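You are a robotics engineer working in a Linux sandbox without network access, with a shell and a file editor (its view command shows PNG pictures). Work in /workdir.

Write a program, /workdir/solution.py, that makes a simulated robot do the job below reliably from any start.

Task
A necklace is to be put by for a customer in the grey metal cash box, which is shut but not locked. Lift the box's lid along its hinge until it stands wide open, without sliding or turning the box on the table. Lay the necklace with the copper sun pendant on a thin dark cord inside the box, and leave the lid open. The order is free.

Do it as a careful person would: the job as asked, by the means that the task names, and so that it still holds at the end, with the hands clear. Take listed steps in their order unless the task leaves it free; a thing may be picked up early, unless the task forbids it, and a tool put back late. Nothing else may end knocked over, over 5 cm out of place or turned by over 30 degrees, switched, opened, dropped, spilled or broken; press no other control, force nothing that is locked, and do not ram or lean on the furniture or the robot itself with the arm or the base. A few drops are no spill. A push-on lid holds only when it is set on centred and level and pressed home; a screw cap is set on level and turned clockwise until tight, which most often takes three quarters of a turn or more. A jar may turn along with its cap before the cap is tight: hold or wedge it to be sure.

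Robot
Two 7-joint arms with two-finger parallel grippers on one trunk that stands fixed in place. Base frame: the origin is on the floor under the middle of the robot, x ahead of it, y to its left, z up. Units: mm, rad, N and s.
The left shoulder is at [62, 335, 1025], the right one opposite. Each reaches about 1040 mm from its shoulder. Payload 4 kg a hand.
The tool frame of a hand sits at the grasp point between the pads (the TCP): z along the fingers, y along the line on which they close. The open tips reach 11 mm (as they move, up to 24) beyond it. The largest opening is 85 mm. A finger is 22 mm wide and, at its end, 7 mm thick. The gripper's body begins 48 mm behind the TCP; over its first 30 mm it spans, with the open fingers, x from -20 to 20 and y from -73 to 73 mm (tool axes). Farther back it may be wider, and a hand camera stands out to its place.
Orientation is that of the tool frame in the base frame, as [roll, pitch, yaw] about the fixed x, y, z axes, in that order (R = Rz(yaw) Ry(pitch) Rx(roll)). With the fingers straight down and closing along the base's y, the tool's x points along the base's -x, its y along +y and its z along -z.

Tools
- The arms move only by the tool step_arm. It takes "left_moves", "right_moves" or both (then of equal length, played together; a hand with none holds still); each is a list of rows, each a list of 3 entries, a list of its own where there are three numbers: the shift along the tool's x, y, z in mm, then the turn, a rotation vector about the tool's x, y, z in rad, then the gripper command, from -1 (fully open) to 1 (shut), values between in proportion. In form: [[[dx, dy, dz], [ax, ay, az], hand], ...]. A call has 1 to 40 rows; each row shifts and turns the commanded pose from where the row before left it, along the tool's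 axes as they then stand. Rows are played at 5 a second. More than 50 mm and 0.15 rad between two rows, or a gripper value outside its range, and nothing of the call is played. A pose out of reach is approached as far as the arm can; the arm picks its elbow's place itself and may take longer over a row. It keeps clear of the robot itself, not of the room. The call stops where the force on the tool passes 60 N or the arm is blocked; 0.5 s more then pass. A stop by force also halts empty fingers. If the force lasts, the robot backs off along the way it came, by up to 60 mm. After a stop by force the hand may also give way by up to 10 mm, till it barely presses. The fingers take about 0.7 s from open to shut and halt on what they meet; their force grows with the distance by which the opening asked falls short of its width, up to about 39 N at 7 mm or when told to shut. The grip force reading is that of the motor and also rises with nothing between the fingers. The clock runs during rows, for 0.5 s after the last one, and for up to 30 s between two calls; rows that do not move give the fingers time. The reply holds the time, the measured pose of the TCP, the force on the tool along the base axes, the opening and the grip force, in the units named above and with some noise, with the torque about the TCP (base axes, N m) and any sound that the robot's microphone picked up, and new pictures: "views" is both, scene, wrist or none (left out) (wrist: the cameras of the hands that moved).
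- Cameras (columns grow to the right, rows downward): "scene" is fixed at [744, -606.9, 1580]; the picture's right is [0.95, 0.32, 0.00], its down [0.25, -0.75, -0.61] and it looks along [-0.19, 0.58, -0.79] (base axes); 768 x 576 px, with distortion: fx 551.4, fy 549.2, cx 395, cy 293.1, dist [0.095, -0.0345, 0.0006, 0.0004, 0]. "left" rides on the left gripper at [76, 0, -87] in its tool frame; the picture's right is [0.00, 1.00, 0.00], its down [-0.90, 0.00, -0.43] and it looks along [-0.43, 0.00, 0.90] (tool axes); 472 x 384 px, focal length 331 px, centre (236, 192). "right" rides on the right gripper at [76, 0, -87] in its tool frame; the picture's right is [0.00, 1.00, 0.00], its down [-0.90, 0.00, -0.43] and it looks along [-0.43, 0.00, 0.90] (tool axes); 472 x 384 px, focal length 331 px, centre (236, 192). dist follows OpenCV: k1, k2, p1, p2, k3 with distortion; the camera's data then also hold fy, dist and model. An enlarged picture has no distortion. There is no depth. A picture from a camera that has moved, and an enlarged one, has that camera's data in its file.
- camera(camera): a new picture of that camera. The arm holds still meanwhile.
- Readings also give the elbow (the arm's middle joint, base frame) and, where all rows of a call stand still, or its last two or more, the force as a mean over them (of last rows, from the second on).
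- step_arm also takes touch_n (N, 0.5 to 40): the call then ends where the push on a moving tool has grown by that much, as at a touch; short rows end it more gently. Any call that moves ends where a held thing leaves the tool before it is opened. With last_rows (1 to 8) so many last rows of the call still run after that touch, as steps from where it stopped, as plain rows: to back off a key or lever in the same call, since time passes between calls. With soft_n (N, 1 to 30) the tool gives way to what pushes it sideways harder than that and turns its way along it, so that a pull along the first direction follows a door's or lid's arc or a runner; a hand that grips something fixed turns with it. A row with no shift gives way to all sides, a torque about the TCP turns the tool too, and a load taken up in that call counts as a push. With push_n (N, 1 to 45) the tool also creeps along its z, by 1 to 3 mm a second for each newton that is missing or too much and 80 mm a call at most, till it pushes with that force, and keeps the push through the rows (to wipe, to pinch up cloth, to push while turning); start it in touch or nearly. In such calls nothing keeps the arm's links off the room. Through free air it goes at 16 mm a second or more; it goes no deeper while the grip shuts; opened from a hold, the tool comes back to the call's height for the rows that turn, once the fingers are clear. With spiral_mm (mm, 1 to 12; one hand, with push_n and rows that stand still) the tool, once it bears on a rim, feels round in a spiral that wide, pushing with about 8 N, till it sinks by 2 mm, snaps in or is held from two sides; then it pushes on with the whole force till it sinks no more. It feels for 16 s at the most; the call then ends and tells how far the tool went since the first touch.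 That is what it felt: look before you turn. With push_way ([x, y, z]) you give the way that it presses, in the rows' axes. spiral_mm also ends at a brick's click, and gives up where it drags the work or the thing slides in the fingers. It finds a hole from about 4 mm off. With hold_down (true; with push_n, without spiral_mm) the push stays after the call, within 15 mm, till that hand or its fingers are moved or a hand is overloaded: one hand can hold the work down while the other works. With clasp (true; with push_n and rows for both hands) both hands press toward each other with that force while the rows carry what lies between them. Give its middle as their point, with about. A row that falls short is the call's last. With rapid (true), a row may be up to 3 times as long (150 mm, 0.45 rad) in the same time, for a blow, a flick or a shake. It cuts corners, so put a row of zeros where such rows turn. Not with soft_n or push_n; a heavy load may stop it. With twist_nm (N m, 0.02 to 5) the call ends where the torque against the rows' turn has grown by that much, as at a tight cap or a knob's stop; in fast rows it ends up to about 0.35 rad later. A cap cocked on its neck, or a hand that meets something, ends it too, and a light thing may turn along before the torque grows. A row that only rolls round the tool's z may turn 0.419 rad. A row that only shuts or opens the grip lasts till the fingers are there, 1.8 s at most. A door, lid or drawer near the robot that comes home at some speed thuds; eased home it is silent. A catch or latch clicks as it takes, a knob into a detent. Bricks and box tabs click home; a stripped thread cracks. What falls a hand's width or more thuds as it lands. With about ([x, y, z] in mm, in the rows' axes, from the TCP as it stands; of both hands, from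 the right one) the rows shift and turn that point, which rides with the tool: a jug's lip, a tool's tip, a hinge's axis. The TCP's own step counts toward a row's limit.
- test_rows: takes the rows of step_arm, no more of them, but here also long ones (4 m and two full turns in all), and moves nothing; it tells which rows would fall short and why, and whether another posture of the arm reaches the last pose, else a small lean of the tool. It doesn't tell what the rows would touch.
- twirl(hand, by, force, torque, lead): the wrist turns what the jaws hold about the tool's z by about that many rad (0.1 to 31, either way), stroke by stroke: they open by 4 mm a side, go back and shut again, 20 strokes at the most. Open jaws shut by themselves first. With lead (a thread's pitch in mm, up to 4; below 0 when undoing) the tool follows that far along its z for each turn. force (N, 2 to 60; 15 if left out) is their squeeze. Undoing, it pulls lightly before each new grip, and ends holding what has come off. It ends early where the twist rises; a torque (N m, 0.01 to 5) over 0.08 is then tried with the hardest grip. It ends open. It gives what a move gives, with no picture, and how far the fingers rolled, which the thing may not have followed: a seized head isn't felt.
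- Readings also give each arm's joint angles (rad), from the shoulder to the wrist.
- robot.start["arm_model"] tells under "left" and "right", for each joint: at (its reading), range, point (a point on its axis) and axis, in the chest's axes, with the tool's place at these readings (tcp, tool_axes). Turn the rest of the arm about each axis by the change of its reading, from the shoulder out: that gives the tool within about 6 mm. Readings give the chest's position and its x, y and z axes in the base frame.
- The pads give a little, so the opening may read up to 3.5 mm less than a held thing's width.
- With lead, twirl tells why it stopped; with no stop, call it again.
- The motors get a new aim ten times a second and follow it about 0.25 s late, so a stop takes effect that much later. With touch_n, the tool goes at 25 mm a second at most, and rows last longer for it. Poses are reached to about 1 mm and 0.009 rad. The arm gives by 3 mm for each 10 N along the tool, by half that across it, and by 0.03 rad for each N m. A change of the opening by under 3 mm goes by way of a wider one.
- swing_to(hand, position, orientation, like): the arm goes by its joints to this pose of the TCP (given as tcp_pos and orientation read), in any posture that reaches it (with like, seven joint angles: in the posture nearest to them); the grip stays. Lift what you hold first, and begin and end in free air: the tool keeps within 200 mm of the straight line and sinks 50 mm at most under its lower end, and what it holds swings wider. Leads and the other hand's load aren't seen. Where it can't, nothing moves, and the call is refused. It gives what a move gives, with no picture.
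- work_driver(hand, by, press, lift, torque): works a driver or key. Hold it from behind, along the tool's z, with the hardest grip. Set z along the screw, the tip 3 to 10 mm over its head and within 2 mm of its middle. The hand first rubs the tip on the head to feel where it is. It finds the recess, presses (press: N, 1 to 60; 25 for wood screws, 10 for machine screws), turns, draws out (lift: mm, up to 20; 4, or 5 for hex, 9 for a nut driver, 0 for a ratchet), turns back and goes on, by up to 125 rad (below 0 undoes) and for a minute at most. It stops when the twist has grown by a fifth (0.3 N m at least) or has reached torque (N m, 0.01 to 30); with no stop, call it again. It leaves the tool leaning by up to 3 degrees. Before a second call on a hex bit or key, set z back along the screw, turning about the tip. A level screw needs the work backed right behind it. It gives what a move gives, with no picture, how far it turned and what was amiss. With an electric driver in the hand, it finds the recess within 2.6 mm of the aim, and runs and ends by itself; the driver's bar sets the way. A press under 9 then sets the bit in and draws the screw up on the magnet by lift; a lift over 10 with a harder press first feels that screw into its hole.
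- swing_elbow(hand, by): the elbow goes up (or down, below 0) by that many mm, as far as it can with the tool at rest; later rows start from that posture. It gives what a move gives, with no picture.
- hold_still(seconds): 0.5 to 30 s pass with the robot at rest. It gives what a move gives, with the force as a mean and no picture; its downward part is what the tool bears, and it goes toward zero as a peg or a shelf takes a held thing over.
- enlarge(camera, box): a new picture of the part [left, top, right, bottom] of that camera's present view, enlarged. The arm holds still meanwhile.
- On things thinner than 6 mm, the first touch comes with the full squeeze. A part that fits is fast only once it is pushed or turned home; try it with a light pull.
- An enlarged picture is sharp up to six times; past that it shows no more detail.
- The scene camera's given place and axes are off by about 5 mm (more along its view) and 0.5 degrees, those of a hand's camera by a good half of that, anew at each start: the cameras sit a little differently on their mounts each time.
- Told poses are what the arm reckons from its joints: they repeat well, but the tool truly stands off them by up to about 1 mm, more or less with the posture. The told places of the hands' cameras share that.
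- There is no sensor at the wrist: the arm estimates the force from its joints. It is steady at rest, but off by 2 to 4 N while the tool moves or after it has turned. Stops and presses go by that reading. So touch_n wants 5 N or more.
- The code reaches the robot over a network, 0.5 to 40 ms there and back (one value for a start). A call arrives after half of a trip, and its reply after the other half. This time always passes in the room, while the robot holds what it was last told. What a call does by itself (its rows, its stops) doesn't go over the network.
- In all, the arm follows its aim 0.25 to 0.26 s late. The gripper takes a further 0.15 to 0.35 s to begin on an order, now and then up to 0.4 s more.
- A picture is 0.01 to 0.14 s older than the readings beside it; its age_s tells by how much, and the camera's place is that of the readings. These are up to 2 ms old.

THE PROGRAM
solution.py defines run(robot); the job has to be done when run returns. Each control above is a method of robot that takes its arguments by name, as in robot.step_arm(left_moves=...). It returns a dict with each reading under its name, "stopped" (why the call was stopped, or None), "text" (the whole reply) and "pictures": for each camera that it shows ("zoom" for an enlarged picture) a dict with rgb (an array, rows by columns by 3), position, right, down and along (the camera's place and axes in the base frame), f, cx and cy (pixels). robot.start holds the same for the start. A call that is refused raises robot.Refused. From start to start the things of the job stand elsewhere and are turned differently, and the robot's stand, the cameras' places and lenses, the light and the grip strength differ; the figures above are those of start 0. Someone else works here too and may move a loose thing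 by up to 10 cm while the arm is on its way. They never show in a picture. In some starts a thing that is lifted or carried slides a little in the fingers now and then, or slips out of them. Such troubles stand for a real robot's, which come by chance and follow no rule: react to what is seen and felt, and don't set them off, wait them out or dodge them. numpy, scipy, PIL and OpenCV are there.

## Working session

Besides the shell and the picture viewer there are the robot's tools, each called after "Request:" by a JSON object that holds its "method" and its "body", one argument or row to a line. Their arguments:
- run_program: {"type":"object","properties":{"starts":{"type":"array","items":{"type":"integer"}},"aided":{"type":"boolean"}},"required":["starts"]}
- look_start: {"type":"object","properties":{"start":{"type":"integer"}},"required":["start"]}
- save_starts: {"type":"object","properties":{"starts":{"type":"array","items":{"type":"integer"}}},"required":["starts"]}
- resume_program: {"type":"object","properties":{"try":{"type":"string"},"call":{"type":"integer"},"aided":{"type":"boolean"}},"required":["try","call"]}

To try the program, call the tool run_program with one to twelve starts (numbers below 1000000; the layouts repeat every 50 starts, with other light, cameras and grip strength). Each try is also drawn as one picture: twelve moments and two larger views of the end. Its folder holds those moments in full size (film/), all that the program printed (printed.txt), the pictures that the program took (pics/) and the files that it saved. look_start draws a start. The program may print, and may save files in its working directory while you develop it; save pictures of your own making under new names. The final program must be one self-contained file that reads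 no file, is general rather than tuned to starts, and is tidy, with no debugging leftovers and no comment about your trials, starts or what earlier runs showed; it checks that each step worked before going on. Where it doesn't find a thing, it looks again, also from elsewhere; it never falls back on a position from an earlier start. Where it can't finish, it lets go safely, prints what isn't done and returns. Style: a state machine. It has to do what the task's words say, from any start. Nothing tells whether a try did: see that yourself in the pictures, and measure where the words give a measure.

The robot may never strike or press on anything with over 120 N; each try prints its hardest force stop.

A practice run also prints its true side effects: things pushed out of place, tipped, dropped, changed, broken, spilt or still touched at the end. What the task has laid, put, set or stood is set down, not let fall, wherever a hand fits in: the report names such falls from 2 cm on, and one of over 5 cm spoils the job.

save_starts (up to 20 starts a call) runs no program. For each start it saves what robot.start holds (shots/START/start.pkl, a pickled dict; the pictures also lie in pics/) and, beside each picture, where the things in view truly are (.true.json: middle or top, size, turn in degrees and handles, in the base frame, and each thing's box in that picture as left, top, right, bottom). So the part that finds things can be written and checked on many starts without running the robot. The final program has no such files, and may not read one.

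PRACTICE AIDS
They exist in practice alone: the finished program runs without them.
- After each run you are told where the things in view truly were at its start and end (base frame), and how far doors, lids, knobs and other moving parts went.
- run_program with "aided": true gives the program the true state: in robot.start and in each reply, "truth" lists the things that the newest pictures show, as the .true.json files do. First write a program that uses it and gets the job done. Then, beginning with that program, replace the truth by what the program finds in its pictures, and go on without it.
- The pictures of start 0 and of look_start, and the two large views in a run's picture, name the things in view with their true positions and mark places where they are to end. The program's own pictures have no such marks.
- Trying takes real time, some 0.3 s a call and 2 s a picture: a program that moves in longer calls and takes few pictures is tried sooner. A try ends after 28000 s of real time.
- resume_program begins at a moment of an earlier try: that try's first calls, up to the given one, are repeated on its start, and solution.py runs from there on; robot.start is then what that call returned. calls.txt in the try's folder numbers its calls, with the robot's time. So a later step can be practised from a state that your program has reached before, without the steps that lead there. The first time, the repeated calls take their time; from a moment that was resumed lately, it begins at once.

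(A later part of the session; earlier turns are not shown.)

```bash
cd /workdir; cat src/e_seebox.py src/g_plan.py
```

```text
def box_blocks(box, angle):
    """The box as blocks: (lid angle, lowest corner, highest corner)."""
    low, high = np.array([1, -Box.HALF, -Box.WALL]), np.array([Box.DEPTH, Box.HALF, Box.LID])
    if angle < 2 * DEG:
        return [(0.0, low, high)]
    return [(0.0, low, high * [1, 1, 0]), (angle, low * [1, 1, 0], high)]


def in_sight(view, box, angle, points):
    """Which points neither the box nor a gripper hides."""
    seen = (sample(view.free, view.project(points)) > 0.99) & (view.depth(points) > 30)
    for tilt, low, high in box_blocks(box, angle):
        eye = box.local(view.position, tilt)
        rays = box.local(points, tilt) - eye + 1e-9
        near, far = (low + 1.5 - eye) / rays, (high - 1.5 - eye) / rays
        enter, leave = np.minimum(near, far).max(1), np.maximum(near, far).min(1)
        seen &= ~((enter < leave) & (enter < 1) & (leave > 0))
    return seen


def box_edges(view, box, angle):
    """Visible points of the box's edges in its own axes, their ways for edge_pixels, and their weights."""
    found = []
    for tilt, low, high in box_blocks(box, angle):
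        eye = box.local(view.position, tilt)
        for along, signs in itertools.product(range(3), itertools.product((-1, 1), repeat=2)):
            out = np.insert(signs, along, 0)
            start = np.where(out > 0, high, low)
            facing = np.sum((eye - start) * out > 0)
            if facing:
                radius = EDGE_RADIUS if out[2] == 0 or start[2] > 1 else 0.0
                start = start - out * radius * (1 if facing == 1 else 0.3)
                run = np.eye(3)[along]
                ends = box.place([start + 5 * run, start + run * (high - low - 5)], tilt)
                line = (*ends, radius if facing == 1 else 0, box.lid_axes(tilt) @ out)
                points, ways = view.outline([line], 5.0)
                found.append(np.column_stack([points, ways, np.full(len(points), 1.0 if facing == 1 else 0.4)]))
    found = np.vstack(found)
    found = found[in_sight(view, box, angle, found[:, :3])]
    return box.local(found[:, :3]), found[:, 3:9], found[:, 9]


def edge_support(view, box, angle):
    """How much of the box's edges shows as a step in the picture, and how much of them is in sight."""
    local, ways, weights = box_edges(view, box, angle)
    if not len(local):
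        return np.zeros(2)
    strength = view.find_edges(*view.edge_pixels(box.place(local), ways), 2)[1]
    return np.array([weights @ np.clip(strength / 0.1 - 0.3, 0, 1), weights.sum()])


def edge_share(view, box, angle):
    found, sighted = edge_support(view, box, angle)
    return found / (sighted + 10)


def fit_box(views, box, angle):
    """The box moved onto the edges that the views show."""
    first = np.array([*box.middle[:2], TABLE, box.facing])
    for reach in (10, 5, 2.5):
        marks = []
        for view in views:
            local, ways, weights = box_edges(view, box, angle)
            if len(local):
                pixels, normals = view.edge_pixels(box.place(local), ways)
                edges, strength = view.find_edges(pixels, normals, reach)
                marks.append((view, local, edges, normals, weights * np.clip(strength / 0.2 - 0.15, 0, 1)))

        def misfit(values):
            terms = [(values - first) / [30, 30, 0.5, 0.3]]
            for view, local, edges, normals, weights in marks:
                off = ((view.project(Box(*values).place(local)) - edges) * normals).sum(1)
                terms.append(weights * off / np.sqrt(1 + (3 * off / reach) ** 2) ** 0.8)
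            return np.concatenate(terms)

        box = Box(*least_squares(misfit, box.values, x_scale=[1, 1, 1, 0.01], max_nfev=12).x)
    return box


def box_guesses(views, height, middle=(750, -200), reach=480, count=6):
    """Likely poses of the box within reach of the point, by its outline in the views laid flat at that height."""
    cell, size = 2.5, round((reach + 140) / 1.25)
    offsets = (np.arange(size) - size / 2) * cell
    flat = middle + np.dstack(np.meshgrid(offsets, offsets))
    layers = []
    for view in views:
        pixels = view.project(np.dstack([flat, np.full((size, size), TABLE + height)]))
        shade = cv2.GaussianBlur(sample(view.log, pixels).mean(2), (0, 0), 1.0)
        free = cv2.erode(sample(view.free, pixels), np.ones((5, 5), np.uint8))
        layers.append((*np.gradient(shade)[::-1], free))
    bare = sum(free * (0.5 - np.tanh(np.hypot(dx, dy) / 0.03)) for dx, dy, free in layers)
    deep, long, guesses = round(75 / cell), round(Box.HALF / cell), []
    for facing in np.arange(0, 180, 3):
        turn = cv2.getRotationMatrix2D((size / 2, size / 2), float(facing), 1)

        def summed(image, width, height):
            return cv2.blur(cv2.warpAffine(image.astype(np.float32), turn, (size, size)), (width, height))

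        def steps(normal):
            return sum(free * (np.tanh(np.abs(dx * normal[0] + dy * normal[1]) / 0.04) - 0.35) for dx, dy, free in layers)

        sides = summed(steps(heading(facing * DEG)), 3, 2 * long + 1)
        ends = summed(steps(heading((facing + 90) * DEG)), 2 * deep + 1, 3)
        score = (np.roll(sides, deep, 1) + np.roll(sides, -deep, 1) + 0.7 * (np.roll(ends, long, 0) + np.roll(ends, -long, 0))
                 + 4 * summed(bare, 2 * deep - 7, 2 * long - 7))
        score[np.hypot(*np.meshgrid(offsets, offsets)) > reach] = -9
        for _ in range(3):
            row, column = np.unravel_index(score.argmax(), score.shape)
            place = middle + rotation(UP * facing * DEG)[:2, :2] @ [offsets[column], offsets[row]]
            guesses.append((score[row, column], Box(*place, TABLE, facing * DEG)))
            cv2.circle(score, (int(column), int(row)), 6, -9.0, -1)
    chosen = []
    for _, box in sorted(guesses, key=lambda guess: -guess[0]):
        if len(chosen) < count and all(box.offset(other) > 14 for other in chosen):
            chosen.append(box)
    return chosen


def brass_evidence(view, box):
    """How well the brass key, lip and hinges of the shut box show where this pose has them."""
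    yellow = view.log[..., 1] - view.log[..., 2] - 0.5 * np.abs(view.log[..., 0] - view.log[..., 1] - 0.1)
    parts = [([(r, a, -16) for r in (170, 174, 178) for a in (-4, 0, 4)], 24, 1.0),
             ([(155, a, 5) for a in range(-24, 25, 6)], 62, 0.6)]
    parts += [([(-1, side * 66 + a, 0) for a in range(-12, 13, 3)], 40, 0.3) for side in (-1, 1)]
    total = 0.0
    for points, aside, weight in parts:
        rows = [box.place(points + LEFT * shift) for shift in (0, -aside, aside)]
        seen = np.all([in_sight(view, box, 0, row) for row in rows], 0)
        here, left, right = (sample(yellow, view.project(row)) for row in rows)
        total += weight * np.mean(seen * (np.clip((here - np.maximum(left, right)) / 0.15, 0, 1) - 0.3))
    return total


def lid_angle(view, box):
    """The angle at which the lid's edges show best. A lid that is less than half open falls shut."""
    angles = np.append(0, np.arange(46, 101, 1.5)) * DEG
    return angles[np.argmax([edge_support(view, box, angle) @ [1, -0.5] for angle in angles])]


def see_box(view, known):
    """The box that best explains the view, its lid's angle, and the share of its edges that were found."""
    def best(guesses):
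        boxes = [(fit_box([view], guess, angle), angle) for guess, angle in guesses]
        box = max(boxes, key=lambda fit: edge_support(view, *fit) @ [1, -0.6])[0]
        angle = lid_angle(view, box) if known else 0.0
        return box, angle, edge_share(view, box, angle)

    guesses = [(known, angle) for angle in (Box.WIDE_OPEN, lid_angle(view, known))] if known else []
    box, angle, share = best(guesses) if known else (None, 0.0, 0.0)
    if share < 0.7:
        guesses += [(guess, 0.0) for guess in box_guesses([view], Box.WALL + Box.LID - 1)]
        for guess in box_guesses([view], Box.WALL, known.middle[:2], 120, 16) if known else []:
            guesses.append((min(guess, guess.turned_round(), key=known.offset), Box.WIDE_OPEN))
        box, angle, share = best(guesses)
    if angle == 0:
        lead = brass_evidence(view, box) - brass_evidence(view, box.turned_round())
        box, share = box if lead > 0 else box.turned_round(), min(share, 0.5 + abs(lead) / 2)
    return box, angle, share



# ---------------------------------------------------------------- planning

PAD_CORNER = np.array([-11.0, 0.0, 24.0])
PINCH_AT = 70.0                             # along the cord from the sun
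CARRY_HEIGHT = 345.0                        # of the cradle; both ends of the necklace then clear the lid
ARM_SAG = 2.5                               # how far the arm gives under the lid's weight


@dataclass
class Way:
    """One way to do a step: the poses, a rank (lower is better) and the posture to begin in."""
    name: str
    poses: list
    rank: float
    opening: float = OPEN
    posture: np.ndarray = None


def hand_balls(pose, opening):
    """Centres and radii of balls that cover a hand from behind its pads up to the wrist."""
    tip, half = finger_reach(opening), opening / 2
    balls = [(0, 0, -80, 38), (0, 0, -120, 42), (0, 0, -170, 46), (0, 0, -230, 46), (0, 0, -300, 54),
             (48, 0, -110, 22), (-50, 0, -120, 22)]
    for side in (-1, 1):
        balls += [(0, side * (half + 7), tip - 27, 10), (0, side * (half + 11), tip - 45, 15),
                  (0, side * (half / 2 + 36), -42, 16), (0, side * 52, -62, 16), (76, side * 15, -102, 22)]
    balls = np.array(balls)
    return pose[0] + balls[:, :3] @ pose[1].T, balls[:, 3]


def room_at_box(box, pose, opening, angle):
    """The hand's least distance from the box and from the things that lie round it."""
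    centres, radii = hand_balls(pose, opening)
    beside = np.abs(box.local(centres)[:, :2] - [76, 0]) > [75, 125]
    height = np.where(beside.any(1), centres[:, 2] - box.table - 35, np.inf)
    return (np.minimum(box.clearance(centres, angle), height) - radii).min()


def reachable(arm, ways, posture=None):
    """The ways that the arm can go, best first."""
    if not ways:
        return []
    keys = [[way.poses[round(k)] for k in np.linspace(0, len(way.poses) - 1, 10)] for way in ways]
    rooms, postures = arm.chain.rate(keys, posture)
    for way, room, first in zip(ways, rooms, postures):
        way.rank, way.posture = way.rank + 10 * max(0, 0.35 - room), first
    return sorted((way for way, room in zip(ways, rooms) if room > 0.04), key=lambda way: way.rank)


def handle_ways(box, lid):
    """Ways to lift the lid by its handle. The hand lags behind the lid's turn till one pad bears the handle."""
    angles = np.linspace(lid, 96 * DEG, 25)
    for forward, aside, eye in itertools.product((0, 15, 30), range(-60, 61, 15), (-1, 1)):
        leant = rotation(AHEAD * aside * DEG) @ tool_frame(-UP, eye * LEFT)
        depth = 24 - 11 * (1 - abs(np.sin(aside * DEG))) / np.cos(aside * DEG)
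        tools = [rotation(LEFT * min(forward * DEG + angle, 42 * DEG)) @ leant for angle in angles]
        poses = [(box.place(Box.BAR - depth * tool[:, 2], angle) + ARM_SAG * (angle > 0) * UP, box.lid_axes(angle) @ tool)
                 for tool, angle in zip(tools, angles)]
        if min(room_at_box(box, pose, 16, angle) for pose, angle in zip(poses[::6], angles[::6])) > 2:
            before = poses[0][0] - 50 * poses[0][1][:, 2] + 15 * UP, poses[0][1]
            after = poses[-1][0] - 45 * poses[-1][1][:, 2], poses[-1][1]
            yield Way('handle', [before] + poses + [after], abs(aside) / 60 + abs(forward - 15) / 50, 26)


def lip_ways(box, lid):
    """Ways to raise the brass lip on one finger's pad, then go in under the lid and push it over."""
    opening = 60.0
    angles = np.concatenate([[0, 1.5, 3, 5, 7.5], np.linspace(10, 96, 24)])
    angles = angles[angles > lid / DEG - 14]
    lead = np.interp(angles, (0, 6, 12, 20, 35, 45), (0, 0, 6, 10, 14, 24))
    for start, aside, eye in itertools.product((30, 40), range(-45, 46, 15), (-1, 1)):
        pitches = np.interp(angles, (0, 15, 45, 96), (start, start, 45, 48)) * DEG
        beside_key = 24.0 * (-np.sign(aside) or eye)

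        def pose(tip, pitch):
            inward = np.array([-np.cos(pitch), 0, -np.sin(pitch)])
            normal = np.array([-np.sin(pitch), 0, np.cos(pitch)])
            tool = rotation(normal * -aside * DEG) @ tool_frame(inward, eye * LEFT)
            corner = 11 * np.sign(round(tool[:, 0] @ inward, 3)) * tool[:, 0]
            return box.place(tip + normal * opening / 2 - corner - finger_reach(opening) * tool[:, 2]), box.axes @ tool

        poses = []
        for angle, pitch, more in zip(angles * DEG, pitches, lead):
            slope = pitch - angle
            edge = np.array([157, beside_key, 2.5] if slope > 22.6 * DEG else [151, beside_key, 0])
            under = more + (5.3 / np.cos(pitches[0]) if slope > 22.6 * DEG else 0)
            poses.append(pose(rotation(-LEFT * angle) @ (edge - under * np.array([np.cos(slope), 0, np.sin(slope)])), pitch))
        if min(room_at_box(box, pose, opening, angle) for pose, angle in zip(poses[::4], angles[::4] * DEG)) > -4:
            before = [pose(np.array([r, beside_key, n]), pitches[0]) for r, n in ((195, 35), (168, -6), (151.7, -6))]
            first, after = ((at - 50 * tool[:, 2] + 20 * box.axes[:, 0], tool) for at, tool in (poses[0], poses[-1]))
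            poses = ([first] if lid else before) + poses + [after]
            yield Way('lip', poses, 1.2 + abs(aside) / 60 + (start - 30) / 40, opening)


def pinch_pose(point, along, lean):
    """The fingers lie low along the cord, so that the corners of their pads bite it at the point."""
    tool = tool_frame(np.sin(lean * DEG) * along - np.cos(lean * DEG) * UP, UP)
    return point - tool @ PAD_CORNER, tool


def taking_ways(taker, pinch, point, along):
    """Ways to shut the fingers round the cord just beyond the other hand's pinch at the point.

    A squeezed cord rolls out between the pads, so the pads meet beyond it and it rests behind them.
    """
    opening = 36.0
    other, sizes = hand_balls(pinch, 14)
    other, sizes = np.vstack([other, pinch[0] + 12 * pinch[1][:, 2]]), np.append(sizes, 12)
    across = np.cross(UP, along)
    across *= np.sign(across @ (point - taker.chain.shoulder))
    sloping = along - UP * (point[2] - TABLE) / 155
    for gap, pitch, skew in itertools.product((41, 47), range(20, 61, 5), range(-10, 31, 5)):
        level = np.cos(pitch * DEG) * across - np.sin(pitch * DEG) * UP
        tool = tool_frame(np.cos(skew * DEG) * level + np.sin(skew * DEG) * along, sloping)
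        slant = abs(sloping @ tool[:, 2]) / (sloping @ tool[:, 0])
        pose = point + gap * sloping - tool @ CRADLE + (4 + 11 * slant) * tool[:, 2], tool
        centres, radii = hand_balls(pose, opening)
        apart = (np.linalg.norm(centres[:, None] - other, axis=2) - radii[:, None] - sizes).min()
        if apart > 5 and (centres[:, 2] - radii - np.where(radii > 10, 26, 18)).min() > TABLE:
            rank = (gap - 41) / 20 + abs(pitch - 35) / 50 + 2 * slant ** 2
            yield Way('take', [(pose[0] - 160 * tool[:, 2], tool), pose], rank, opening)


def picking_ways(giver, taker, necklace, crowded):
    """The best pair of ways for one hand to pinch the cord up and for the other to take it over.

    The pinching hand keeps away from the crowded side of the cord (1 for its left, -1 for its right).
    """
    point, along = necklace.at(PINCH_AT)
    point = np.append(point[:2], TABLE) - 1.5 * crowded * np.cross(UP, along)
    veered = rotation(UP * crowded * 12 * DEG) @ along
    pairs = []
    for rank, lean, height, back in ((0, 60, 88, 15), (0.6, 60, 96, 45), (1.4, 60, 104, 80), (2, 54, 88, 0), (3, 60, 110, 150)):
        if all(pinch.rank + take.rank > rank for pinch, take in pairs):
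            raised = point + height * UP - back * along
            poses = [giver.chain.within_reach(*pinch_pose(point + 90 * UP - 70 * veered, veered, 45))]
            poses += [pinch_pose(point + above * UP, veered, lean) for above in (35, 7, -6)]
            poses += [pinch_pose(spot, along, lean) for spot in (point + 15 * UP, point + 50 * UP - back / 5 * along, raised)]
            pairs += zip(reachable(giver, [Way('pinch', poses, rank, 13)]),
                         reachable(taker, list(taking_ways(taker, poses[-1], raised, along))))
    if not pairs:
        raise Failed('the cord is out of reach')
    return min(pairs, key=lambda pair: pair[0].rank + pair[1].rank)


def hanging_axes(tool):
    """The axes that a cradled necklace keeps to: up, aside and toward its tail. It does not roll with the tool."""
    return tool_frame(tool[:, 0], UP)


def carrying_poses(arm, box):
    """Poses that bring the cradled necklace high over the box, its tail pointing away from the robot."""
    outward = unit((box.middle - arm.chain.shoulder) * [1, 1, 0])
    tool = tool_frame(0.3 * outward - UP, outward)
    goal = box.middle + CARRY_HEIGHT * UP - tool @ CRADLE
    return [arm.raised(pose, min(goal[2], pose[0][2] + 60 * k)) for k, pose in enumerate(between(arm.aim, (goal, tool), 100, 0.5), 1)]


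def laying_ways(arm, box, sun):
    """Ways to lower the necklace along a diagonal of the box, which it just fits.

    The pendant goes in first, well clear of the wall, and is then brought up to it to make room for the tail.
    The sun's place is given from the cradle, in the hanging axes.
    """
    for end, skew, lean, forward in itertools.product((-1, 1), (-21, -15, 15, 21), range(-8, 33, 8), (0, 8, 16)):
        along = box.axes @ [np.sin(skew * DEG), end * np.cos(skew * DEG), 0]
        corner = box.place([76 + forward - 115 * np.sin(skew * DEG), -end * 106, -Box.WALL])
        wanted = tool_frame(np.tan(lean * DEG) * along - UP, along)
        for _ in range(2):
            wanted = rotation(np.cross(along, unit(hanging_axes(wanted) @ sun * [1, 1, 0]))) @ wanted
            wanted = arm.chain.within_reach(corner + 100 * along + 80 * UP, wanted, 705)[1]
        drop, down = -(hanging_axes(wanted) @ sun)[2], []
        for height, back in ((CARRY_HEIGHT, 20), (drop + 130, 20), (drop + 85, 20), (drop + 38, 20), (drop + 28, 0), (0, 5)):
            height = max(height, 46)
            tool = arm.chain.within_reach(corner + 115 * along + (height - 15) * UP, wanted, 710)[1]
            cradle = corner + back * along - hanging_axes(tool) @ sun * [1, 1, 0] + height * UP
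            down.append((cradle - tool @ CRADLE, tool))
        room = min(room_at_box(box, pose, 20, Box.WIDE_OPEN) for pose in down[1:])
        if room > 1:
            turn = np.linalg.norm(rotation_vector(arm.aim[1].T @ down[0][1]))
            droop = np.arcsin(drop / np.linalg.norm(sun))
            aside = forward + 115 * np.sin(abs(skew) * DEG)
            rank = turn + 4 * abs(droop - 33 * DEG) - abs(skew) / 20 + max(0, aside - 42) / 10 + max(0, 9 - room) / 8
            round_about = [arm.chain.within_reach(*pose, 710) for pose in between(arm.aim, down[0], 100, 0.4)]
            yield Way('lay', round_about + down[1:], rank, 20)


def seating_ways(arm, box, necklace):
    """Ways to grip the cord of a necklace that rests on the rim, and to draw it in along a diagonal."""
    for length, lean, eye in itertools.product(range(85, 151, 15), (0, 12, 24), (-1, 1)):
        point, along = necklace.at(length)
        diagonal = box.axes @ (np.sign(along @ box.axes) * heading(65 * DEG))
        goal = box.middle + (length - 112) * diagonal

        def pose(spot, direction, height):
            tool = tool_frame(-UP - np.tan(lean * DEG) * box.axes[:, 0], eye * direction)
            tool = arm.chain.within_reach(np.append(spot[:2], TABLE + height + 24), tool, 710)[1]
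            tip = spot + (box.table + Box.FLOOR + 3 + 11 * abs(tool[2, 0]) - spot[2]) / tool[2, 2] * tool[:, 2]
            return tip - finger_reach(SHUT) * tool[:, 2] + height * UP, tool

        poses = [pose(point, along, height) for height in (200, 70, 0, 15)]
        poses += [pose(goal, diagonal, height) for height in (15, 0, 70, 200)]
        room = min(room_at_box(box, pose, 24, Box.WIDE_OPEN) for pose in poses)
        if room > 2:
            yield Way('seat', poses, abs(length - 100) / 30 + lean / 12 + max(0, 9 - room) / 4, 24)
```

```bash
cd /workdir; cat src/f_necklace.py dev/dbg.py dev/build.sh
```

```text
# ---------------------------------------------------------------- the necklace

BEADS_LENGTH = 55.0        # from the sun's middle to where the bare cord begins
CORD_STEP = 5.0
CORD_MARKS = np.arange(BEADS_LENGTH, 236.0, CORD_STEP)
STRAND_GAPS = np.interp(CORD_MARKS, (62, 103, 143, 183), (10.0, 6.5, 3.0, 1.0))
CRADLE = np.array([0.0, 0.0, -15.0])        # where a cord rests behind the shut pads, in the tool's axes


@dataclass
class Necklace:
    """The sun pendant's place and likeness, points midway between the cord's strands, and how clearly they showed."""
    sun: np.ndarray
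    likeness: float
    cord: np.ndarray
    clarity: np.ndarray

    @property
    def score(self):
        """High where a copper disc leads into two strands that draw together."""
        return self.likeness + 2 * self.clarity[CORD_MARKS <= 140].mean()

    def at(self, length):
        """The cord's point that far from the sun, and its level direction there, toward the clasp."""
        near = np.abs(CORD_MARKS - length) <= 3 * CORD_STEP
        slope, point = np.polyfit(CORD_MARKS[near] - length, self.cord[near], 1)
        return point, unit(slope * [1, 1, 0])


def copper_spots(tint, free, pixel):
    """How much each place of a picture, with pixels of that size, looks like the middle of the pendant."""
    def blurred(image, width):
        return cv2.GaussianBlur(image.astype(np.float32), (0, 0), width / pixel)

    red, green, blue = np.moveaxis(blurred(tint, 1.0), 2, 0)
    copper = free * np.clip((red - green - 0.1) / 0.25, 0, 1) * np.clip((green - blue) / 0.15, 0, 1)
    return blurred(copper, 5.5) - 0.6 * blurred(copper, 14)


class Plan:
    """A view laid out flat round a point. Cords are sought where it is free, at the given contrast."""

    CELL = 0.6

    def __init__(self, view, middle, reach, contrast=0.2):
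        self.contrast = contrast
        offsets = np.arange(-reach, reach, self.CELL)
        self.corner = middle - [reach, reach, 0]
        grid = middle + np.dstack([*np.meshgrid(offsets, offsets), np.zeros((len(offsets),) * 2)])
        pixels = view.project(grid)
        self.free = cv2.erode(sample(view.free, pixels) * (view.depth(grid) > 30), np.ones((9, 9), np.uint8))
        self.grid, self.tint = grid, sample(view.tint, pixels)

    def at(self, image, points):
        """The image's values at the points, given by x and y."""
        return sample(image, (points[..., :2] - self.corner[:2]) / self.CELL)

    def blurred(self, image, width):
        return cv2.GaussianBlur(image.astype(np.float32), (0, 0), width / self.CELL)

    @cached_property
    def ridges(self):
        """Thin dark lines without a warm tint: their strength, and that by the cosine and sine of twice their angle."""
        dy, dx = np.gradient(self.blurred(self.tint.mean(2), 0.7), self.CELL)
        (yy, xy), xx = np.gradient(dy, self.CELL), np.gradient(dx, self.CELL, axis=1)
        warmth = self.blurred(self.tint[..., 0] - self.tint[..., 2], 1.0)
        weight = self.free * np.clip((0.35 - warmth) / 0.25, 0, 1)
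        return (np.dstack([(xx + yy) / 2, (yy - xx) / 2, -xy]) * weight[..., None]).astype(np.float32)

    def line_strength(self, points, angles):
        """From 0 to 1, how clearly a thin dark line runs through each point at its angle."""
        mean, cosine, sine = np.moveaxis(self.at(self.ridges, points), -1, 0)
        turned = cosine * np.cos(2 * angles) + sine * np.sin(2 * angles)
        return np.tanh(np.maximum(mean + turned - np.abs(mean - turned), 0) / self.contrast)

    def suns(self, count):
        """Places of copper discs of the pendant's size with their likeness, the clearest first."""
        score, found = copper_spots(self.tint, self.free, self.CELL), []
        while len(found) < count and score.max() > 0.2:
            row, column = np.unravel_index(score.argmax(), score.shape)
            found.append((self.grid[row, column], float(score[row, column])))
            cv2.circle(score, (int(column), int(row)), int(16 / self.CELL), 0.0, -1)
        return found

    def trace(self, sun, likeness, beam=150):
        """The likeliest run of a two-stranded cord that starts from the sun."""
        bearings, bends = (a.ravel() for a in np.meshgrid(np.arange(0, 360, 0.75) * DEG, np.arange(-30, 31, 10) * DEG))
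        angles, scores = bearings + bends, -np.abs(bends)
        paths = (sun[:2] + BEADS_LENGTH * np.column_stack([np.cos(bearings), np.sin(bearings)]))[:, None]
        clarity = np.zeros((len(paths), 0))
        turns = np.array([-24, -13, -6, -2.5, 0, 2.5, 6, 13, 24]) * DEG
        for gap in STRAND_GAPS:
            ahead = np.column_stack([np.cos(angles), np.sin(angles)])
            aside = np.outer([1.0, 0.8, 0.5, 0.0], [-gap / 2, gap / 2])[..., None, None] * (ahead[:, ::-1] * [-1, 1])
            points = paths[:, -1] + aside + np.array([-1.7, 0, 1.7])[:, None, None, None, None] * ahead
            strands = self.line_strength(points, angles).mean(0)
            seen = ((strands.min(1) + strands.mean(1)) / 2 * np.array([1, 0.97, 0.85, 1 - gap / 30])[:, None]).max(0)
            scores, clarity = scores + seen, np.column_stack([clarity, seen])
            order = np.argsort(-scores)
            cells = np.column_stack([paths[order, -1] / 0.7, angles[order] / (5 * DEG)]).round() @ [1e7, 1e3, 1]
            keep = order[np.sort(np.unique(cells, return_index=True)[1])[:beam * max(1, 6 - clarity.shape[1])]]
            best = Necklace(sun, likeness, np.insert(paths[keep[0]], 2, sun[2], 1), clarity[keep[0]])
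            parents, turn = np.repeat(keep, len(turns)), np.tile(turns, len(keep))
            angles, scores, clarity = angles[parents] + turn, scores[parents] - 4 * turn ** 2, clarity[parents]
            ends = paths[parents, -1] + CORD_STEP * np.column_stack([np.cos(angles), np.sin(angles)])
            paths = np.concatenate([paths[parents], ends[:, None]], 1)
        return best


def necklace_guesses(view, middle, reach):
    """What may be the necklace on the table within reach of the point, the likeliest first."""
    plan = Plan(view, np.append(middle[:2], TABLE + 1.5), reach)
    return sorted((plan.trace(*sun) for sun in plan.suns(24)), key=lambda necklace: -necklace.score)


def necklace_on_floor(view, box):
    """The necklace as if it lay on the box's floor, or None."""
    plan = Plan(view, box.middle + (Box.FLOOR + 1.5) * UP, 230, contrast=0.05)
    suns = [sun for sun in plan.suns(24) if box.beyond_walls(sun[0]) < 70]
    plan.free = plan.free * (box.beyond_walls(plan.grid) < -4)
    best = max((plan.trace(*sun) for sun in suns), key=lambda found: found.likeness + found.clarity.mean(), default=None)
    return best if best and np.sum(best.clarity > 0.6) >= 12 else None


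def necklace_in_box(views, box):
    """The necklace with the true height of its cord, from two views into the box; or None."""
    first, second = (necklace_on_floor(view, box) for view in views)
    if not first or not second:
        return None
    dense = np.vstack([np.linspace(a, b, 5) for a, b in zip(second.cord, second.cord[1:])])
    nearest = np.linalg.norm(first.cord[:, None] - dense, axis=2).argmin(1)
    apart = np.linalg.norm(first.cord - dense[nearest], axis=1, keepdims=True)
    share = apart / (apart + np.linalg.norm(views[0].position - views[1].position))
    cord = ((1 - share) * (first.cord + dense[nearest]) + share * (views[0].position + views[1].position)) / 2
    matched = (nearest > 0) & (nearest < len(dense) - 1)
    return Necklace(first.sun, first.likeness, cord, matched * np.minimum(first.clarity, second.clarity[nearest // 5]))


def cord_in_hand(view, pose):
    """Whether a hand's own camera sees a dark cord run out from behind its shut pads."""
    column, row = view.project(pose[0] + pose[1] @ (CRADLE + 11 * AHEAD))
    slope, bend, rise = np.meshgrid(np.arange(-0.4, 0.4, 0.01), np.arange(-6, 7) * 1e-4, np.arange(130, row - 2, 4))
    pixels = np.stack([column + (slope + bend * (rise - 200)) * rise, row - rise], -1)
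    shade = cv2.GaussianBlur(view.log.mean(2), (0, 0), 2.0)
    left, middle, right = (sample(shade, pixels + [aside, 0]) for aside in (-13, 0, 13))
    return np.clip((np.minimum(left, right) - middle) / 0.4, 0, 1).mean(-1).max() > 0.65


def crowding(view, point, along):
    """From -1 to 1: how much more of the table is covered to the left of the cord than to its right."""
    plan = Plan(view, point, 70)
    covered = (np.abs(plan.tint).max(2) > 0.4) * plan.free
    runs, sides = np.meshgrid(np.arange(-40, 20), np.arange(18, 40))
    left, right = (plan.at(covered, point + runs[..., None] * along + side * sides[..., None] * np.cross(UP, along)).mean()
                   for side in (1, -1))
    return np.clip((left - right) / 0.3, -1, 1)


def hanging_sun(views, hold, tail):
    """Where all the views show the pendant, hanging from the hold on the side away from the tail; or None."""
    offsets = np.mgrid[-180:10:2.5, -80:81:2.5, -180:40:2.5].reshape(3, -1).T
    lengths = np.linalg.norm(offsets, axis=1)
    offsets = offsets[(lengths > 55) & (lengths < 180) & (np.abs(offsets[:, 1]) < 20 - offsets[:, 0])]
    places = hold + offsets @ tool_frame(UP, tail).T
    spots = np.array([sample(copper_spots(view.tint, view.free, view.depth(places.mean(0)) / view.focal[0]),
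                             view.project(places)) for view in views])
    scores = (spots.mean(0) + spots.min(0)) / 2
    note('hang', spots[:, scores.argmax()], offsets[scores.argmax()])
    return places[scores.argmax()] if scores.max() > 0.14 else None




# ---- dev only
np.set_printoptions(suppress=True,precision=1,linewidth=170)
MODEL={'left': {'at': [0.3276, 0.37874, -0.35849, 1.18351, 0.12985, 1.60047, 2.48099], 'range': [[-3.05433, 3.05433], [-2.19911, 2.19911], [-3.05433, 3.05433], [0.03491, 2.53073], [-3.05433, 3.05433], [-2.04204, 2.04204], [-3.05433, 3.05433]], 'point': [[60.0, 330.0, -128.4], [61.7, 335.1, 0.0], [137.4, 316.1, 195.5], [207.2, 286.1, 391.8], [368.1, 153.6, 398.9], [451.7, 88.7, 402.1], [451.7, 88.4, 234.6]], 'axis': [[0.0, 0.0, -1.0], [0.3217, 0.9468, 0.0], [0.3502, -0.119, 0.9291], [0.6099, 0.7818, -0.1297], [0.7905, -0.6117, 0.0303], [0.6119, 0.7909, -0.0003], [0.0003, -0.0005, -1.0]], 'tcp': [451.7, 88.4, 92.6], 'tool_axes': [[-1.0, -0.0021, -0.0003], [-0.0021, 1.0, -0.0006], [0.0003, -0.0005, -1.0]]}, 'right': {'at': [0.49794, 0.40771, 0.93427, 1.52175, -0.33074, 1.37864, -2.68135], 'range': [[-3.05433, 3.05433], [-2.19911, 2.19911], [-3.05433, 3.05433], [0.03491, 2.53073], [-3.05433, 3.05433], [-2.04204, 2.04204], [-3.05433, 3.05433]], 'point': [[60.0, -330.0, -128.4], [62.6, -334.7, 0.0], [138.9, -300.5, 193.1], [214.5, -255.0, 384.2], [400.2, -340.3, 342.5], [493.4, -386.4, 322.3], [493.6, -386.3, 154.9]], 'axis': [[0.0, 0.0, 1.0], [-0.4777, 0.8785, 0.0], [-0.3484, -0.1894, -0.918], [0.3646, 0.8749, -0.3189], [-0.8796, 0.436, 0.1905], [0.4441, 0.896, -0.0002], [-0.0003, 0.0003, 1.0]], 'tcp': [493.6, -386.3, 12.8], 'tool_axes': [[-1.0, -0.0001, -0.0003], [-0.0001, 1.0, -0.0003], [0.0003, -0.0003, -1.0]]}}
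def prep(robot):
    robot.start.setdefault('arm_model',MODEL)
def truth(rep):
    return {x['name']:x for x in rep.get('truth') or []}
def say(tag,*arms):
    print(tag,*[f'| {a.side[0]} p{a.pose[0]} e{a.pose[0]-a.aim[0]} w{a.opening} gf{a.squeeze} q{a.posture} {(a.stopped or "")[24:60]}' for a in arms])
def side(job,point,factor=3):
    v=job.scene() if not hasattr(job,'_sv') else job._sv; job._sv=v
    half=v.size/factor/2; m=np.clip(v.project(point),half,v.size-half)
    job.robot.enlarge(camera='scene',box=np.concatenate([m-half,m+half]).round().astype(int).tolist())
def profile(job,name):
    L,R=job.left,job.right
    c=R.pose[0]+R.pose[1]@CRADLE; a=unit(R.pose[1][:,0]*[1,1,0]); v=job.look(L)
    S,H=np.meshgrid(np.arange(-160,160,.8),np.arange(40,-160,-.8))
    im=np.ascontiguousarray(sample(v.rgb,v.project(c+S[...,None]*a+H[...,None]*UP)).astype(np.uint8))
    for s in range(-160,160,20):
        for h in range(-160,40,20): cv2.circle(im,(int((s+160)/.8),int((40-h)/.8)),2 if s%100==0 and h%100==0 else 0,(0,255,255),-1)
    cv2.imwrite(f'o{name}.png',im[...,::-1])
def note(*a):
    print('  ',*[x if isinstance(x,str) else np.round(np.asarray(x,float),2 if np.abs(x).max()<10 else 1).tolist() for x in a if np.size(x)])
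cd /workdir; cat src/*.py dev/dbg.py "$@" > solution.py; python3 -m py_compile solution.py
```

```bash
cd /workdir; sh dev/build.sh; wc -l solution.py
```

```text
1331 solution.py
```

Request:
{"method": "run_program", "body": {
  "starts": [2,6,9,12]
}}

```text
start 2: the program ran to its end; ended at 126 s after 81 calls; force stops 0; side effects: none; picture: runs/045_start2/film.png
truly, at the start (base frame, mm): lid of the cash box middle [663.0, -379.0, 828.0], turned to -0.0 degrees (shut 0.0, open 100.0); copper sun necklace middle [741.0, 234.0, 753.0], turned -90.0 degrees; cash box middle [667.0, -379.0, 777.0], turned 84.0 degrees; turquoise shell pendant middle [630.0, 32.0, 757.0], turned -90.0 degrees; malachite sun pendant middle [635.0, -22.0, 758.0], turned -90.0 degrees; drop charm middle [627.0, 63.0, 756.0], turned -90.0 degrees; green stone pendant middle [631.0, 85.0, 759.0], turned -90.0 degrees; dolphin charm middle [636.0, 53.0, 756.0], turned -90.0 degrees; lapis sun pendant middle [635.0, -77.0, 758.0], turned -90.0 degrees; shell charm middle [652.0, 48.0, 756.0], turned -90.0 degrees; linen liner middle [652.0, -52.0, 754.0], turned -90.0 degrees; linen liner middle [652.0, 50.0, 753.0], turned -90.0 degrees; seahorse charm middle [659.0, 58.0, 758.0], turned -90.0 degrees; copper sun charm middle [666.0, 36.0, 758.0], turned -90.0 degrees; fish bead middle [676.0, 12.0, 757.0], turned -90.0 degrees; garnet sun pendant middle [675.0, -50.0, 758.0], turned -90.0 degrees
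truly, at the end (base frame, mm): lid of the cash box middle [550.0, -367.0, 878.0], turned to 100.0 degrees (shut 0.0, open 100.0); copper sun necklace middle [633.0, -384.0, 757.0], turned -20.0 degrees; open cash box top [661.0, -378.0, 753.0], turned 84.0 degrees; cash box middle [666.0, -379.0, 777.0], turned 84.0 degrees; cash box key middle [733.0, -379.0, 785.0], turned to 90.0 degrees (shut 0.0, open 90.0); rose quartz earring middle [693.0, 355.0, 754.0], turned -90.0 degrees; wire heart earring middle [683.0, 303.0, 752.0], turned -90.0 degrees; large hoop earring middle [742.0, 337.0, 751.0], turned -90.0 degrees; large hoop earring middle [740.0, 313.0, 751.0], turned -90.0 degrees; wire heart earring middle [684.0, 268.0, 753.0], turned -90.0 degrees; fluted hoop earring middle [636.0, 360.0, 751.0], turned -90.0 degrees; rose quartz earring middle [686.0, 409.0, 754.0], turned -90.0 degrees; beaded ring earring middle [633.0, 305.0, 752.0], turned -90.0 degrees; oval hoop earring middle [738.0, 278.0, 752.0], turned -90.0 degrees; fluted hoop earring middle [638.0, 392.0, 751.0], turned -90.0 degrees; beaded ring earring middle [634.0, 278.0, 752.0], turned -90.0 degrees
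truly, parts that move: lid of the cash box turns from 0 (shut) to 100 (open) degrees: -0 at the start, -0 to 100 on the way, 100 at the end; cash box key turns from 0 (shut) to 90 (open) degrees: 90 at the start, 90 to 90 on the way, 90 at the end
   box [663.2, -379.1, 751.0, 6.2] 0.0 0.93
   near handle 1.05 0.88 0.44
   box [660.7, -378.3, 749.3, 6.2] 100.0 0.81
   necklace 1.6 2.4 [697.9, 224.0, 751.5]
   again 2.25 [697.7, 224.0, 751.5] -1.0
   touch [0.06, 0.73, 6.57]
   lifted 2.4
   lifted 2.4
   over 0.79 98.5 0.84
   hang [0.42, 0.41, 0.41] [-102.5, 0.0, -42.5]
   box [661.1, -378.3, 749.1, 6.2] 100.0 0.77
   inside -14.4 [6.0, 7.0, 7.0, 8.0, 7.0, 8.0, 7.0, 7.0, 8.0, 7.0, 7.0, 6.0]

start 6: the program ran to its end; ended at 140 s after 85 calls; force stops 0; side effects: none; picture: runs/045_start6/film.png
truly, at the start (base frame, mm): lid of the cash box middle [706.0, -302.0, 828.0], turned to -0.0 degrees (shut 0.0, open 100.0); copper sun necklace middle [691.0, 334.0, 753.0], turned -90.0 degrees; cash box middle [710.0, -302.0, 777.0], turned 90.0 degrees; cash box key middle [777.0, -294.0, 785.0], turned to 90.0 degrees (shut 0.0, open 90.0); malachite sun pendant middle [585.0, 78.0, 758.0], turned -90.0 degrees; lapis sun pendant middle [585.0, 23.0, 758.0], turned -90.0 degrees; turquoise shell pendant middle [580.0, 132.0, 757.0], turned -90.0 degrees; drop charm middle [577.0, 163.0, 756.0], turned -90.0 degrees; linen liner middle [602.0, 48.0, 754.0], turned -90.0 degrees; dolphin charm middle [586.0, 153.0, 756.0], turned -90.0 degrees; green stone pendant middle [581.0, 185.0, 759.0], turned -90.0 degrees
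truly, at the end (base frame, mm): lid of the cash box middle [596.0, -304.0, 878.0], turned to 100.0 degrees (shut 0.0, open 100.0); copper sun necklace middle [680.0, -313.0, 757.0], turned -15.0 degrees; open cash box top [708.0, -303.0, 753.0], turned 90.0 degrees; cash box middle [712.0, -303.0, 777.0], turned 90.0 degrees; cash box key middle [779.0, -296.0, 785.0], turned to 90.0 degrees (shut 0.0, open 90.0); jewellery brush middle [840.0, -240.0, 767.0], turned -90.0 degrees; turquoise wrapped pendant middle [822.0, -322.0, 754.0], turned -90.0 degrees; water jug middle [910.0, -385.0, 822.0], turned 110.0 degrees; wide plain copper ring middle [677.0, 251.0, 765.0], turned -90.0 degrees; carnelian copper ring middle [738.0, 263.0, 766.0], turned -91.0 degrees; jasper copper ring middle [690.0, 276.0, 757.0], turned -90.0 degrees; oval hoop earring middle [691.0, 359.0, 752.0], turned -90.0 degrees; narrow plain copper ring middle [751.0, 283.0, 760.0], turned -90.0 degrees; oval hoop earring middle [688.0, 378.0, 752.0], turned -90.0 degrees; oblong hoop earring middle [726.0, 364.0, 751.0], turned -90.0 degrees; moonstone silver ring middle [716.0, 261.0, 757.0], turned -90.0 degrees
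truly, parts that move: lid of the cash box turns from 0 (shut) to 100 (open) degrees: -0 at the start, -0 to 100 on the way, 100 at the end; cash box key turns from 0 (shut) to 90 (open) degrees: 90 at the start, 90 to 90 on the way, 90 at the end; start key of the ultrasonic cleaner slides from 0 (shut) to 2 (open) mm: -0 at the start, -0 to -0 on the way, -0 at the end
   box [706.0, -303.0, 751.0, 0.0] 0.0 0.93
   near handle 1.05 0.87 0.91
   box [707.0, -303.8, 749.2, 0.0] 100.0 0.83
   necklace 1.3 2.33 [650.6, 324.6, 751.5]
   again 2.02 [646.9, 324.8, 751.5] -1.0
   touch [0.71, 0.22, 5.97]
   lifted 2.3
   lifted 2.3
   over 1.11 97.0 0.82
   hang [0.4, 0.37, 0.45] [-102.5, -2.5, -35.0]
   box [706.8, -303.5, 749.1, 0.0] 100.0 0.83
   inside -14.7 [6.0, 6.0, 5.0, 6.0, 7.0, 6.0, 7.0, 6.0, 7.0, 6.0, 5.0, 6.0]

start 9: the program ran to its end; ended at 138 s after 80 calls; force stops 0; side effects: none; picture: runs/045_start9/film.png
truly, at the start (base frame, mm): lid of the cash box middle [702.0, -277.0, 828.0], turned to -0.0 degrees (shut 0.0, open 100.0); copper sun necklace middle [741.0, 334.0, 753.0], turned -90.0 degrees; cash box middle [698.0, -278.0, 777.0], turned -79.0 degrees; cash box key middle [634.0, -298.0, 785.0], turned to 90.0 degrees (shut 0.0, open 90.0)
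truly, at the end (base frame, mm): lid of the cash box middle [813.0, -256.0, 878.0], turned to 100.0 degrees (shut 0.0, open 100.0); copper sun necklace middle [691.0, -268.0, 757.0], turned -136.0 degrees; open cash box top [703.0, -277.0, 753.0], turned -79.0 degrees; cash box middle [699.0, -278.0, 777.0], turned -79.0 degrees; cash box key middle [634.0, -298.0, 785.0], turned to 90.0 degrees (shut 0.0, open 90.0); wire heart earring middle [684.0, 368.0, 753.0], turned -90.0 degrees; wide plain copper ring middle [727.0, 251.0, 765.0], turned -90.0 degrees; jasper copper ring middle [740.0, 275.0, 757.0], turned -90.0 degrees; oval hoop earring middle [741.0, 359.0, 752.0], turned -90.0 degrees; oval hoop earring middle [738.0, 378.0, 752.0], turned -90.0 degrees; wire heart earring middle [683.0, 403.0, 752.0], turned -90.0 degrees; beaded ring earring middle [634.0, 378.0, 752.0], turned -90.0 degrees; copper bangle middle [647.0, 250.0, 756.0], turned -90.0 degrees; carnelian copper ring middle [788.0, 263.0, 766.0], turned -91.0 degrees; linen liner middle [652.0, 252.0, 754.0], turned -90.0 degrees; amethyst copper ring middle [747.0, 248.0, 757.0], turned -90.0 degrees
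truly, parts that move: lid of the cash box turns from 0 (shut) to 100 (open) degrees: -0 at the start, -0 to 100 on the way, 100 at the end; cash box key turns from 0 (shut) to 90 (open) degrees: 90 at the start, 90 to 90 on the way, 90 at the end
   box [703.7, -275.5, 751.1, 3.3] 0.0 0.92
   near lip 1.7 0.65 0.53
   box [705.5, -274.2, 749.3, 3.3] 100.0 0.87
   necklace 1.22 2.29 [699.2, 324.4, 751.5]
   again 1.95 [698.4, 324.8, 751.5] -1.0
   touch [-0.52, 0.09, 6.67]
   lifted 2.8
   lifted 2.8
   over 0.92 100.0 0.81
   hang [0.4, 0.39, 0.44] [-102.5, -5.0, -42.5]
   box [705.8, -274.4, 749.2, 3.3] 100.0 0.85
   inside -17.6 [6.0, 7.0, 7.0, 8.0, 8.0, 8.0, 8.0, 7.0, 9.0, 6.0, 9.0, 7.0]

start 12: the program ran to its end; ended at 284 s after 196 calls; force stops 0; side effects: sun cord was dropped, not set down; copper sun necklace was let fall 31 cm into its place; picture: runs/045_start12/film.png
truly, at the start (base frame, mm): lid of the cash box middle [752.0, -252.0, 828.0], turned to -0.0 degrees (shut 0.0, open 100.0); copper sun necklace middle [791.0, 284.0, 753.0], turned -90.0 degrees; cash box middle [751.0, -256.0, 777.0], turned -11.0 degrees; turquoise shell pendant middle [680.0, 82.0, 757.0], turned -90.0 degrees; drop charm middle [677.0, 113.0, 756.0], turned -90.0 degrees; green stone pendant middle [681.0, 135.0, 759.0], turned -90.0 degrees; dolphin charm middle [686.0, 103.0, 756.0], turned -90.0 degrees; malachite sun pendant middle [685.0, 28.0, 758.0], turned -90.0 degrees; shell charm middle [702.0, 98.0, 756.0], turned -90.0 degrees; cash box key middle [745.0, -323.0, 785.0], turned to 90.0 degrees (shut 0.0, open 90.0); linen liner middle [702.0, 100.0, 753.0], turned -90.0 degrees; lapis sun pendant middle [685.0, -27.0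, 758.0], turned -90.0 degrees; seahorse charm middle [709.0, 108.0, 758.0], turned -90.0 degrees; copper sun charm middle [716.0, 85.0, 758.0], turned -90.0 degrees; linen liner middle [702.0, -2.0, 754.0], turned -90.0 degrees; lapis pendant middle [722.0, 132.0, 758.0], turned -90.0 degrees
truly, at the end (base frame, mm): lid of the cash box middle [780.0, -145.0, 878.0], turned to 100.0 degrees (shut 0.0, open 100.0); copper sun necklace middle [725.0, -252.0, 781.0], turned -137.0 degrees; open cash box top [753.0, -252.0, 753.0], turned -14.0 degrees; cash box middle [752.0, -257.0, 777.0], turned -14.0 degrees; cash box key middle [742.0, -324.0, 785.0], turned to 90.0 degrees (shut 0.0, open 90.0); jewellery brush middle [940.0, -290.0, 767.0], turned -90.0 degrees; beaded ring earring middle [684.0, 328.0, 752.0], turned -90.0 degrees; beaded ring earring middle [683.0, 355.0, 752.0], turned -90.0 degrees; turquoise wrapped pendant middle [922.0, -373.0, 754.0], turned -90.0 degrees; wire heart earring middle [734.0, 318.0, 753.0], turned -90.0 degrees; wire heart earring middle [733.0, 353.0, 752.0], turned -90.0 degrees; fluted hoop earring middle [686.0, 410.0, 751.0], turned -90.0 degrees; rose quartz earring middle [743.0, 405.0, 754.0], turned -90.0 degrees; oval hoop earring middle [788.0, 328.0, 752.0], turned -90.0 degrees; lapis sun pendant middle [685.0, -27.0, 758.0], turned -90.0 degrees; oval hoop earring middle [791.0, 309.0, 752.0], turned -90.0 degrees
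truly, parts that move: lid of the cash box turns from 0 (shut) to 100 (open) degrees: -0 at the start, -0 to 100 on the way, 100 at the end; cash box key turns from 0 (shut) to 90 (open) degrees: 90 at the start, 90 to 90 on the way, 90 at the end
   box [751.7, -250.6, 750.2, 4.5] 0.0 0.94
   near handle 0.75 0.76 0.39
   box [751.7, -248.7, 749.2, 4.5] 100.0 0.94
   necklace 1.86 2.43 [747.8, 276.0, 751.5]
   again 2.32 [747.0, 276.1, 751.5] -1.0
   touch [0.86, 0.95, 5.17]
   lifted 2.8
   lifted 2.8
   over 13.3 86.5 0.84
carry: the open box is not under the hand
   box [752.6, -253.2, 748.4, 4.5] 86.5 0.83
   near handle 0.75 0.59 1.12
   box [752.8, -250.1, 748.7, 4.5] 100.0 0.92
   inside -14.2 [103.0, 112.0, 123.0, 135.0, 146.0, 155.0, 167.0, 179.0, 189.0, 199.0, 208.0]
   seat 0.0
   seat 0.0
   box [752.7, -250.5, 748.9, 4.5] 100.0 0.93
   inside -19.0 [127.0, 139.0, 150.0, 162.0, 172.0, 182.0, 191.0, 208.0]
   seat 0.0
   seat 0.0
   box [752.8, -250.5, 749.0, 4.5] 100.0 0.92
   inside -17.8 [132.0, 145.0, 156.0, 167.0, 177.0, 185.0, 194.0, 201.0, 209.0]
   seat 0.0
   seat 0.0
   box [753.1, -250.4, 749.0, 4.5] 100.0 0.91
   inside -16.8 [133.0, 146.0, 157.0, 167.0, 177.0, 185.0, 196.0, 206.0]
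   seat 0.0
   seat 0.0
   box [752.9, -250.0, 748.9, 4.5] 100.0 0.92
   inside -16.8 [137.0, 150.0, 161.0, 172.0, 182.0, 189.0, 196.0, 209.0]
   seat 0.0
   seat 0.0
Not done: the necklace was not seen lying in the box.
```

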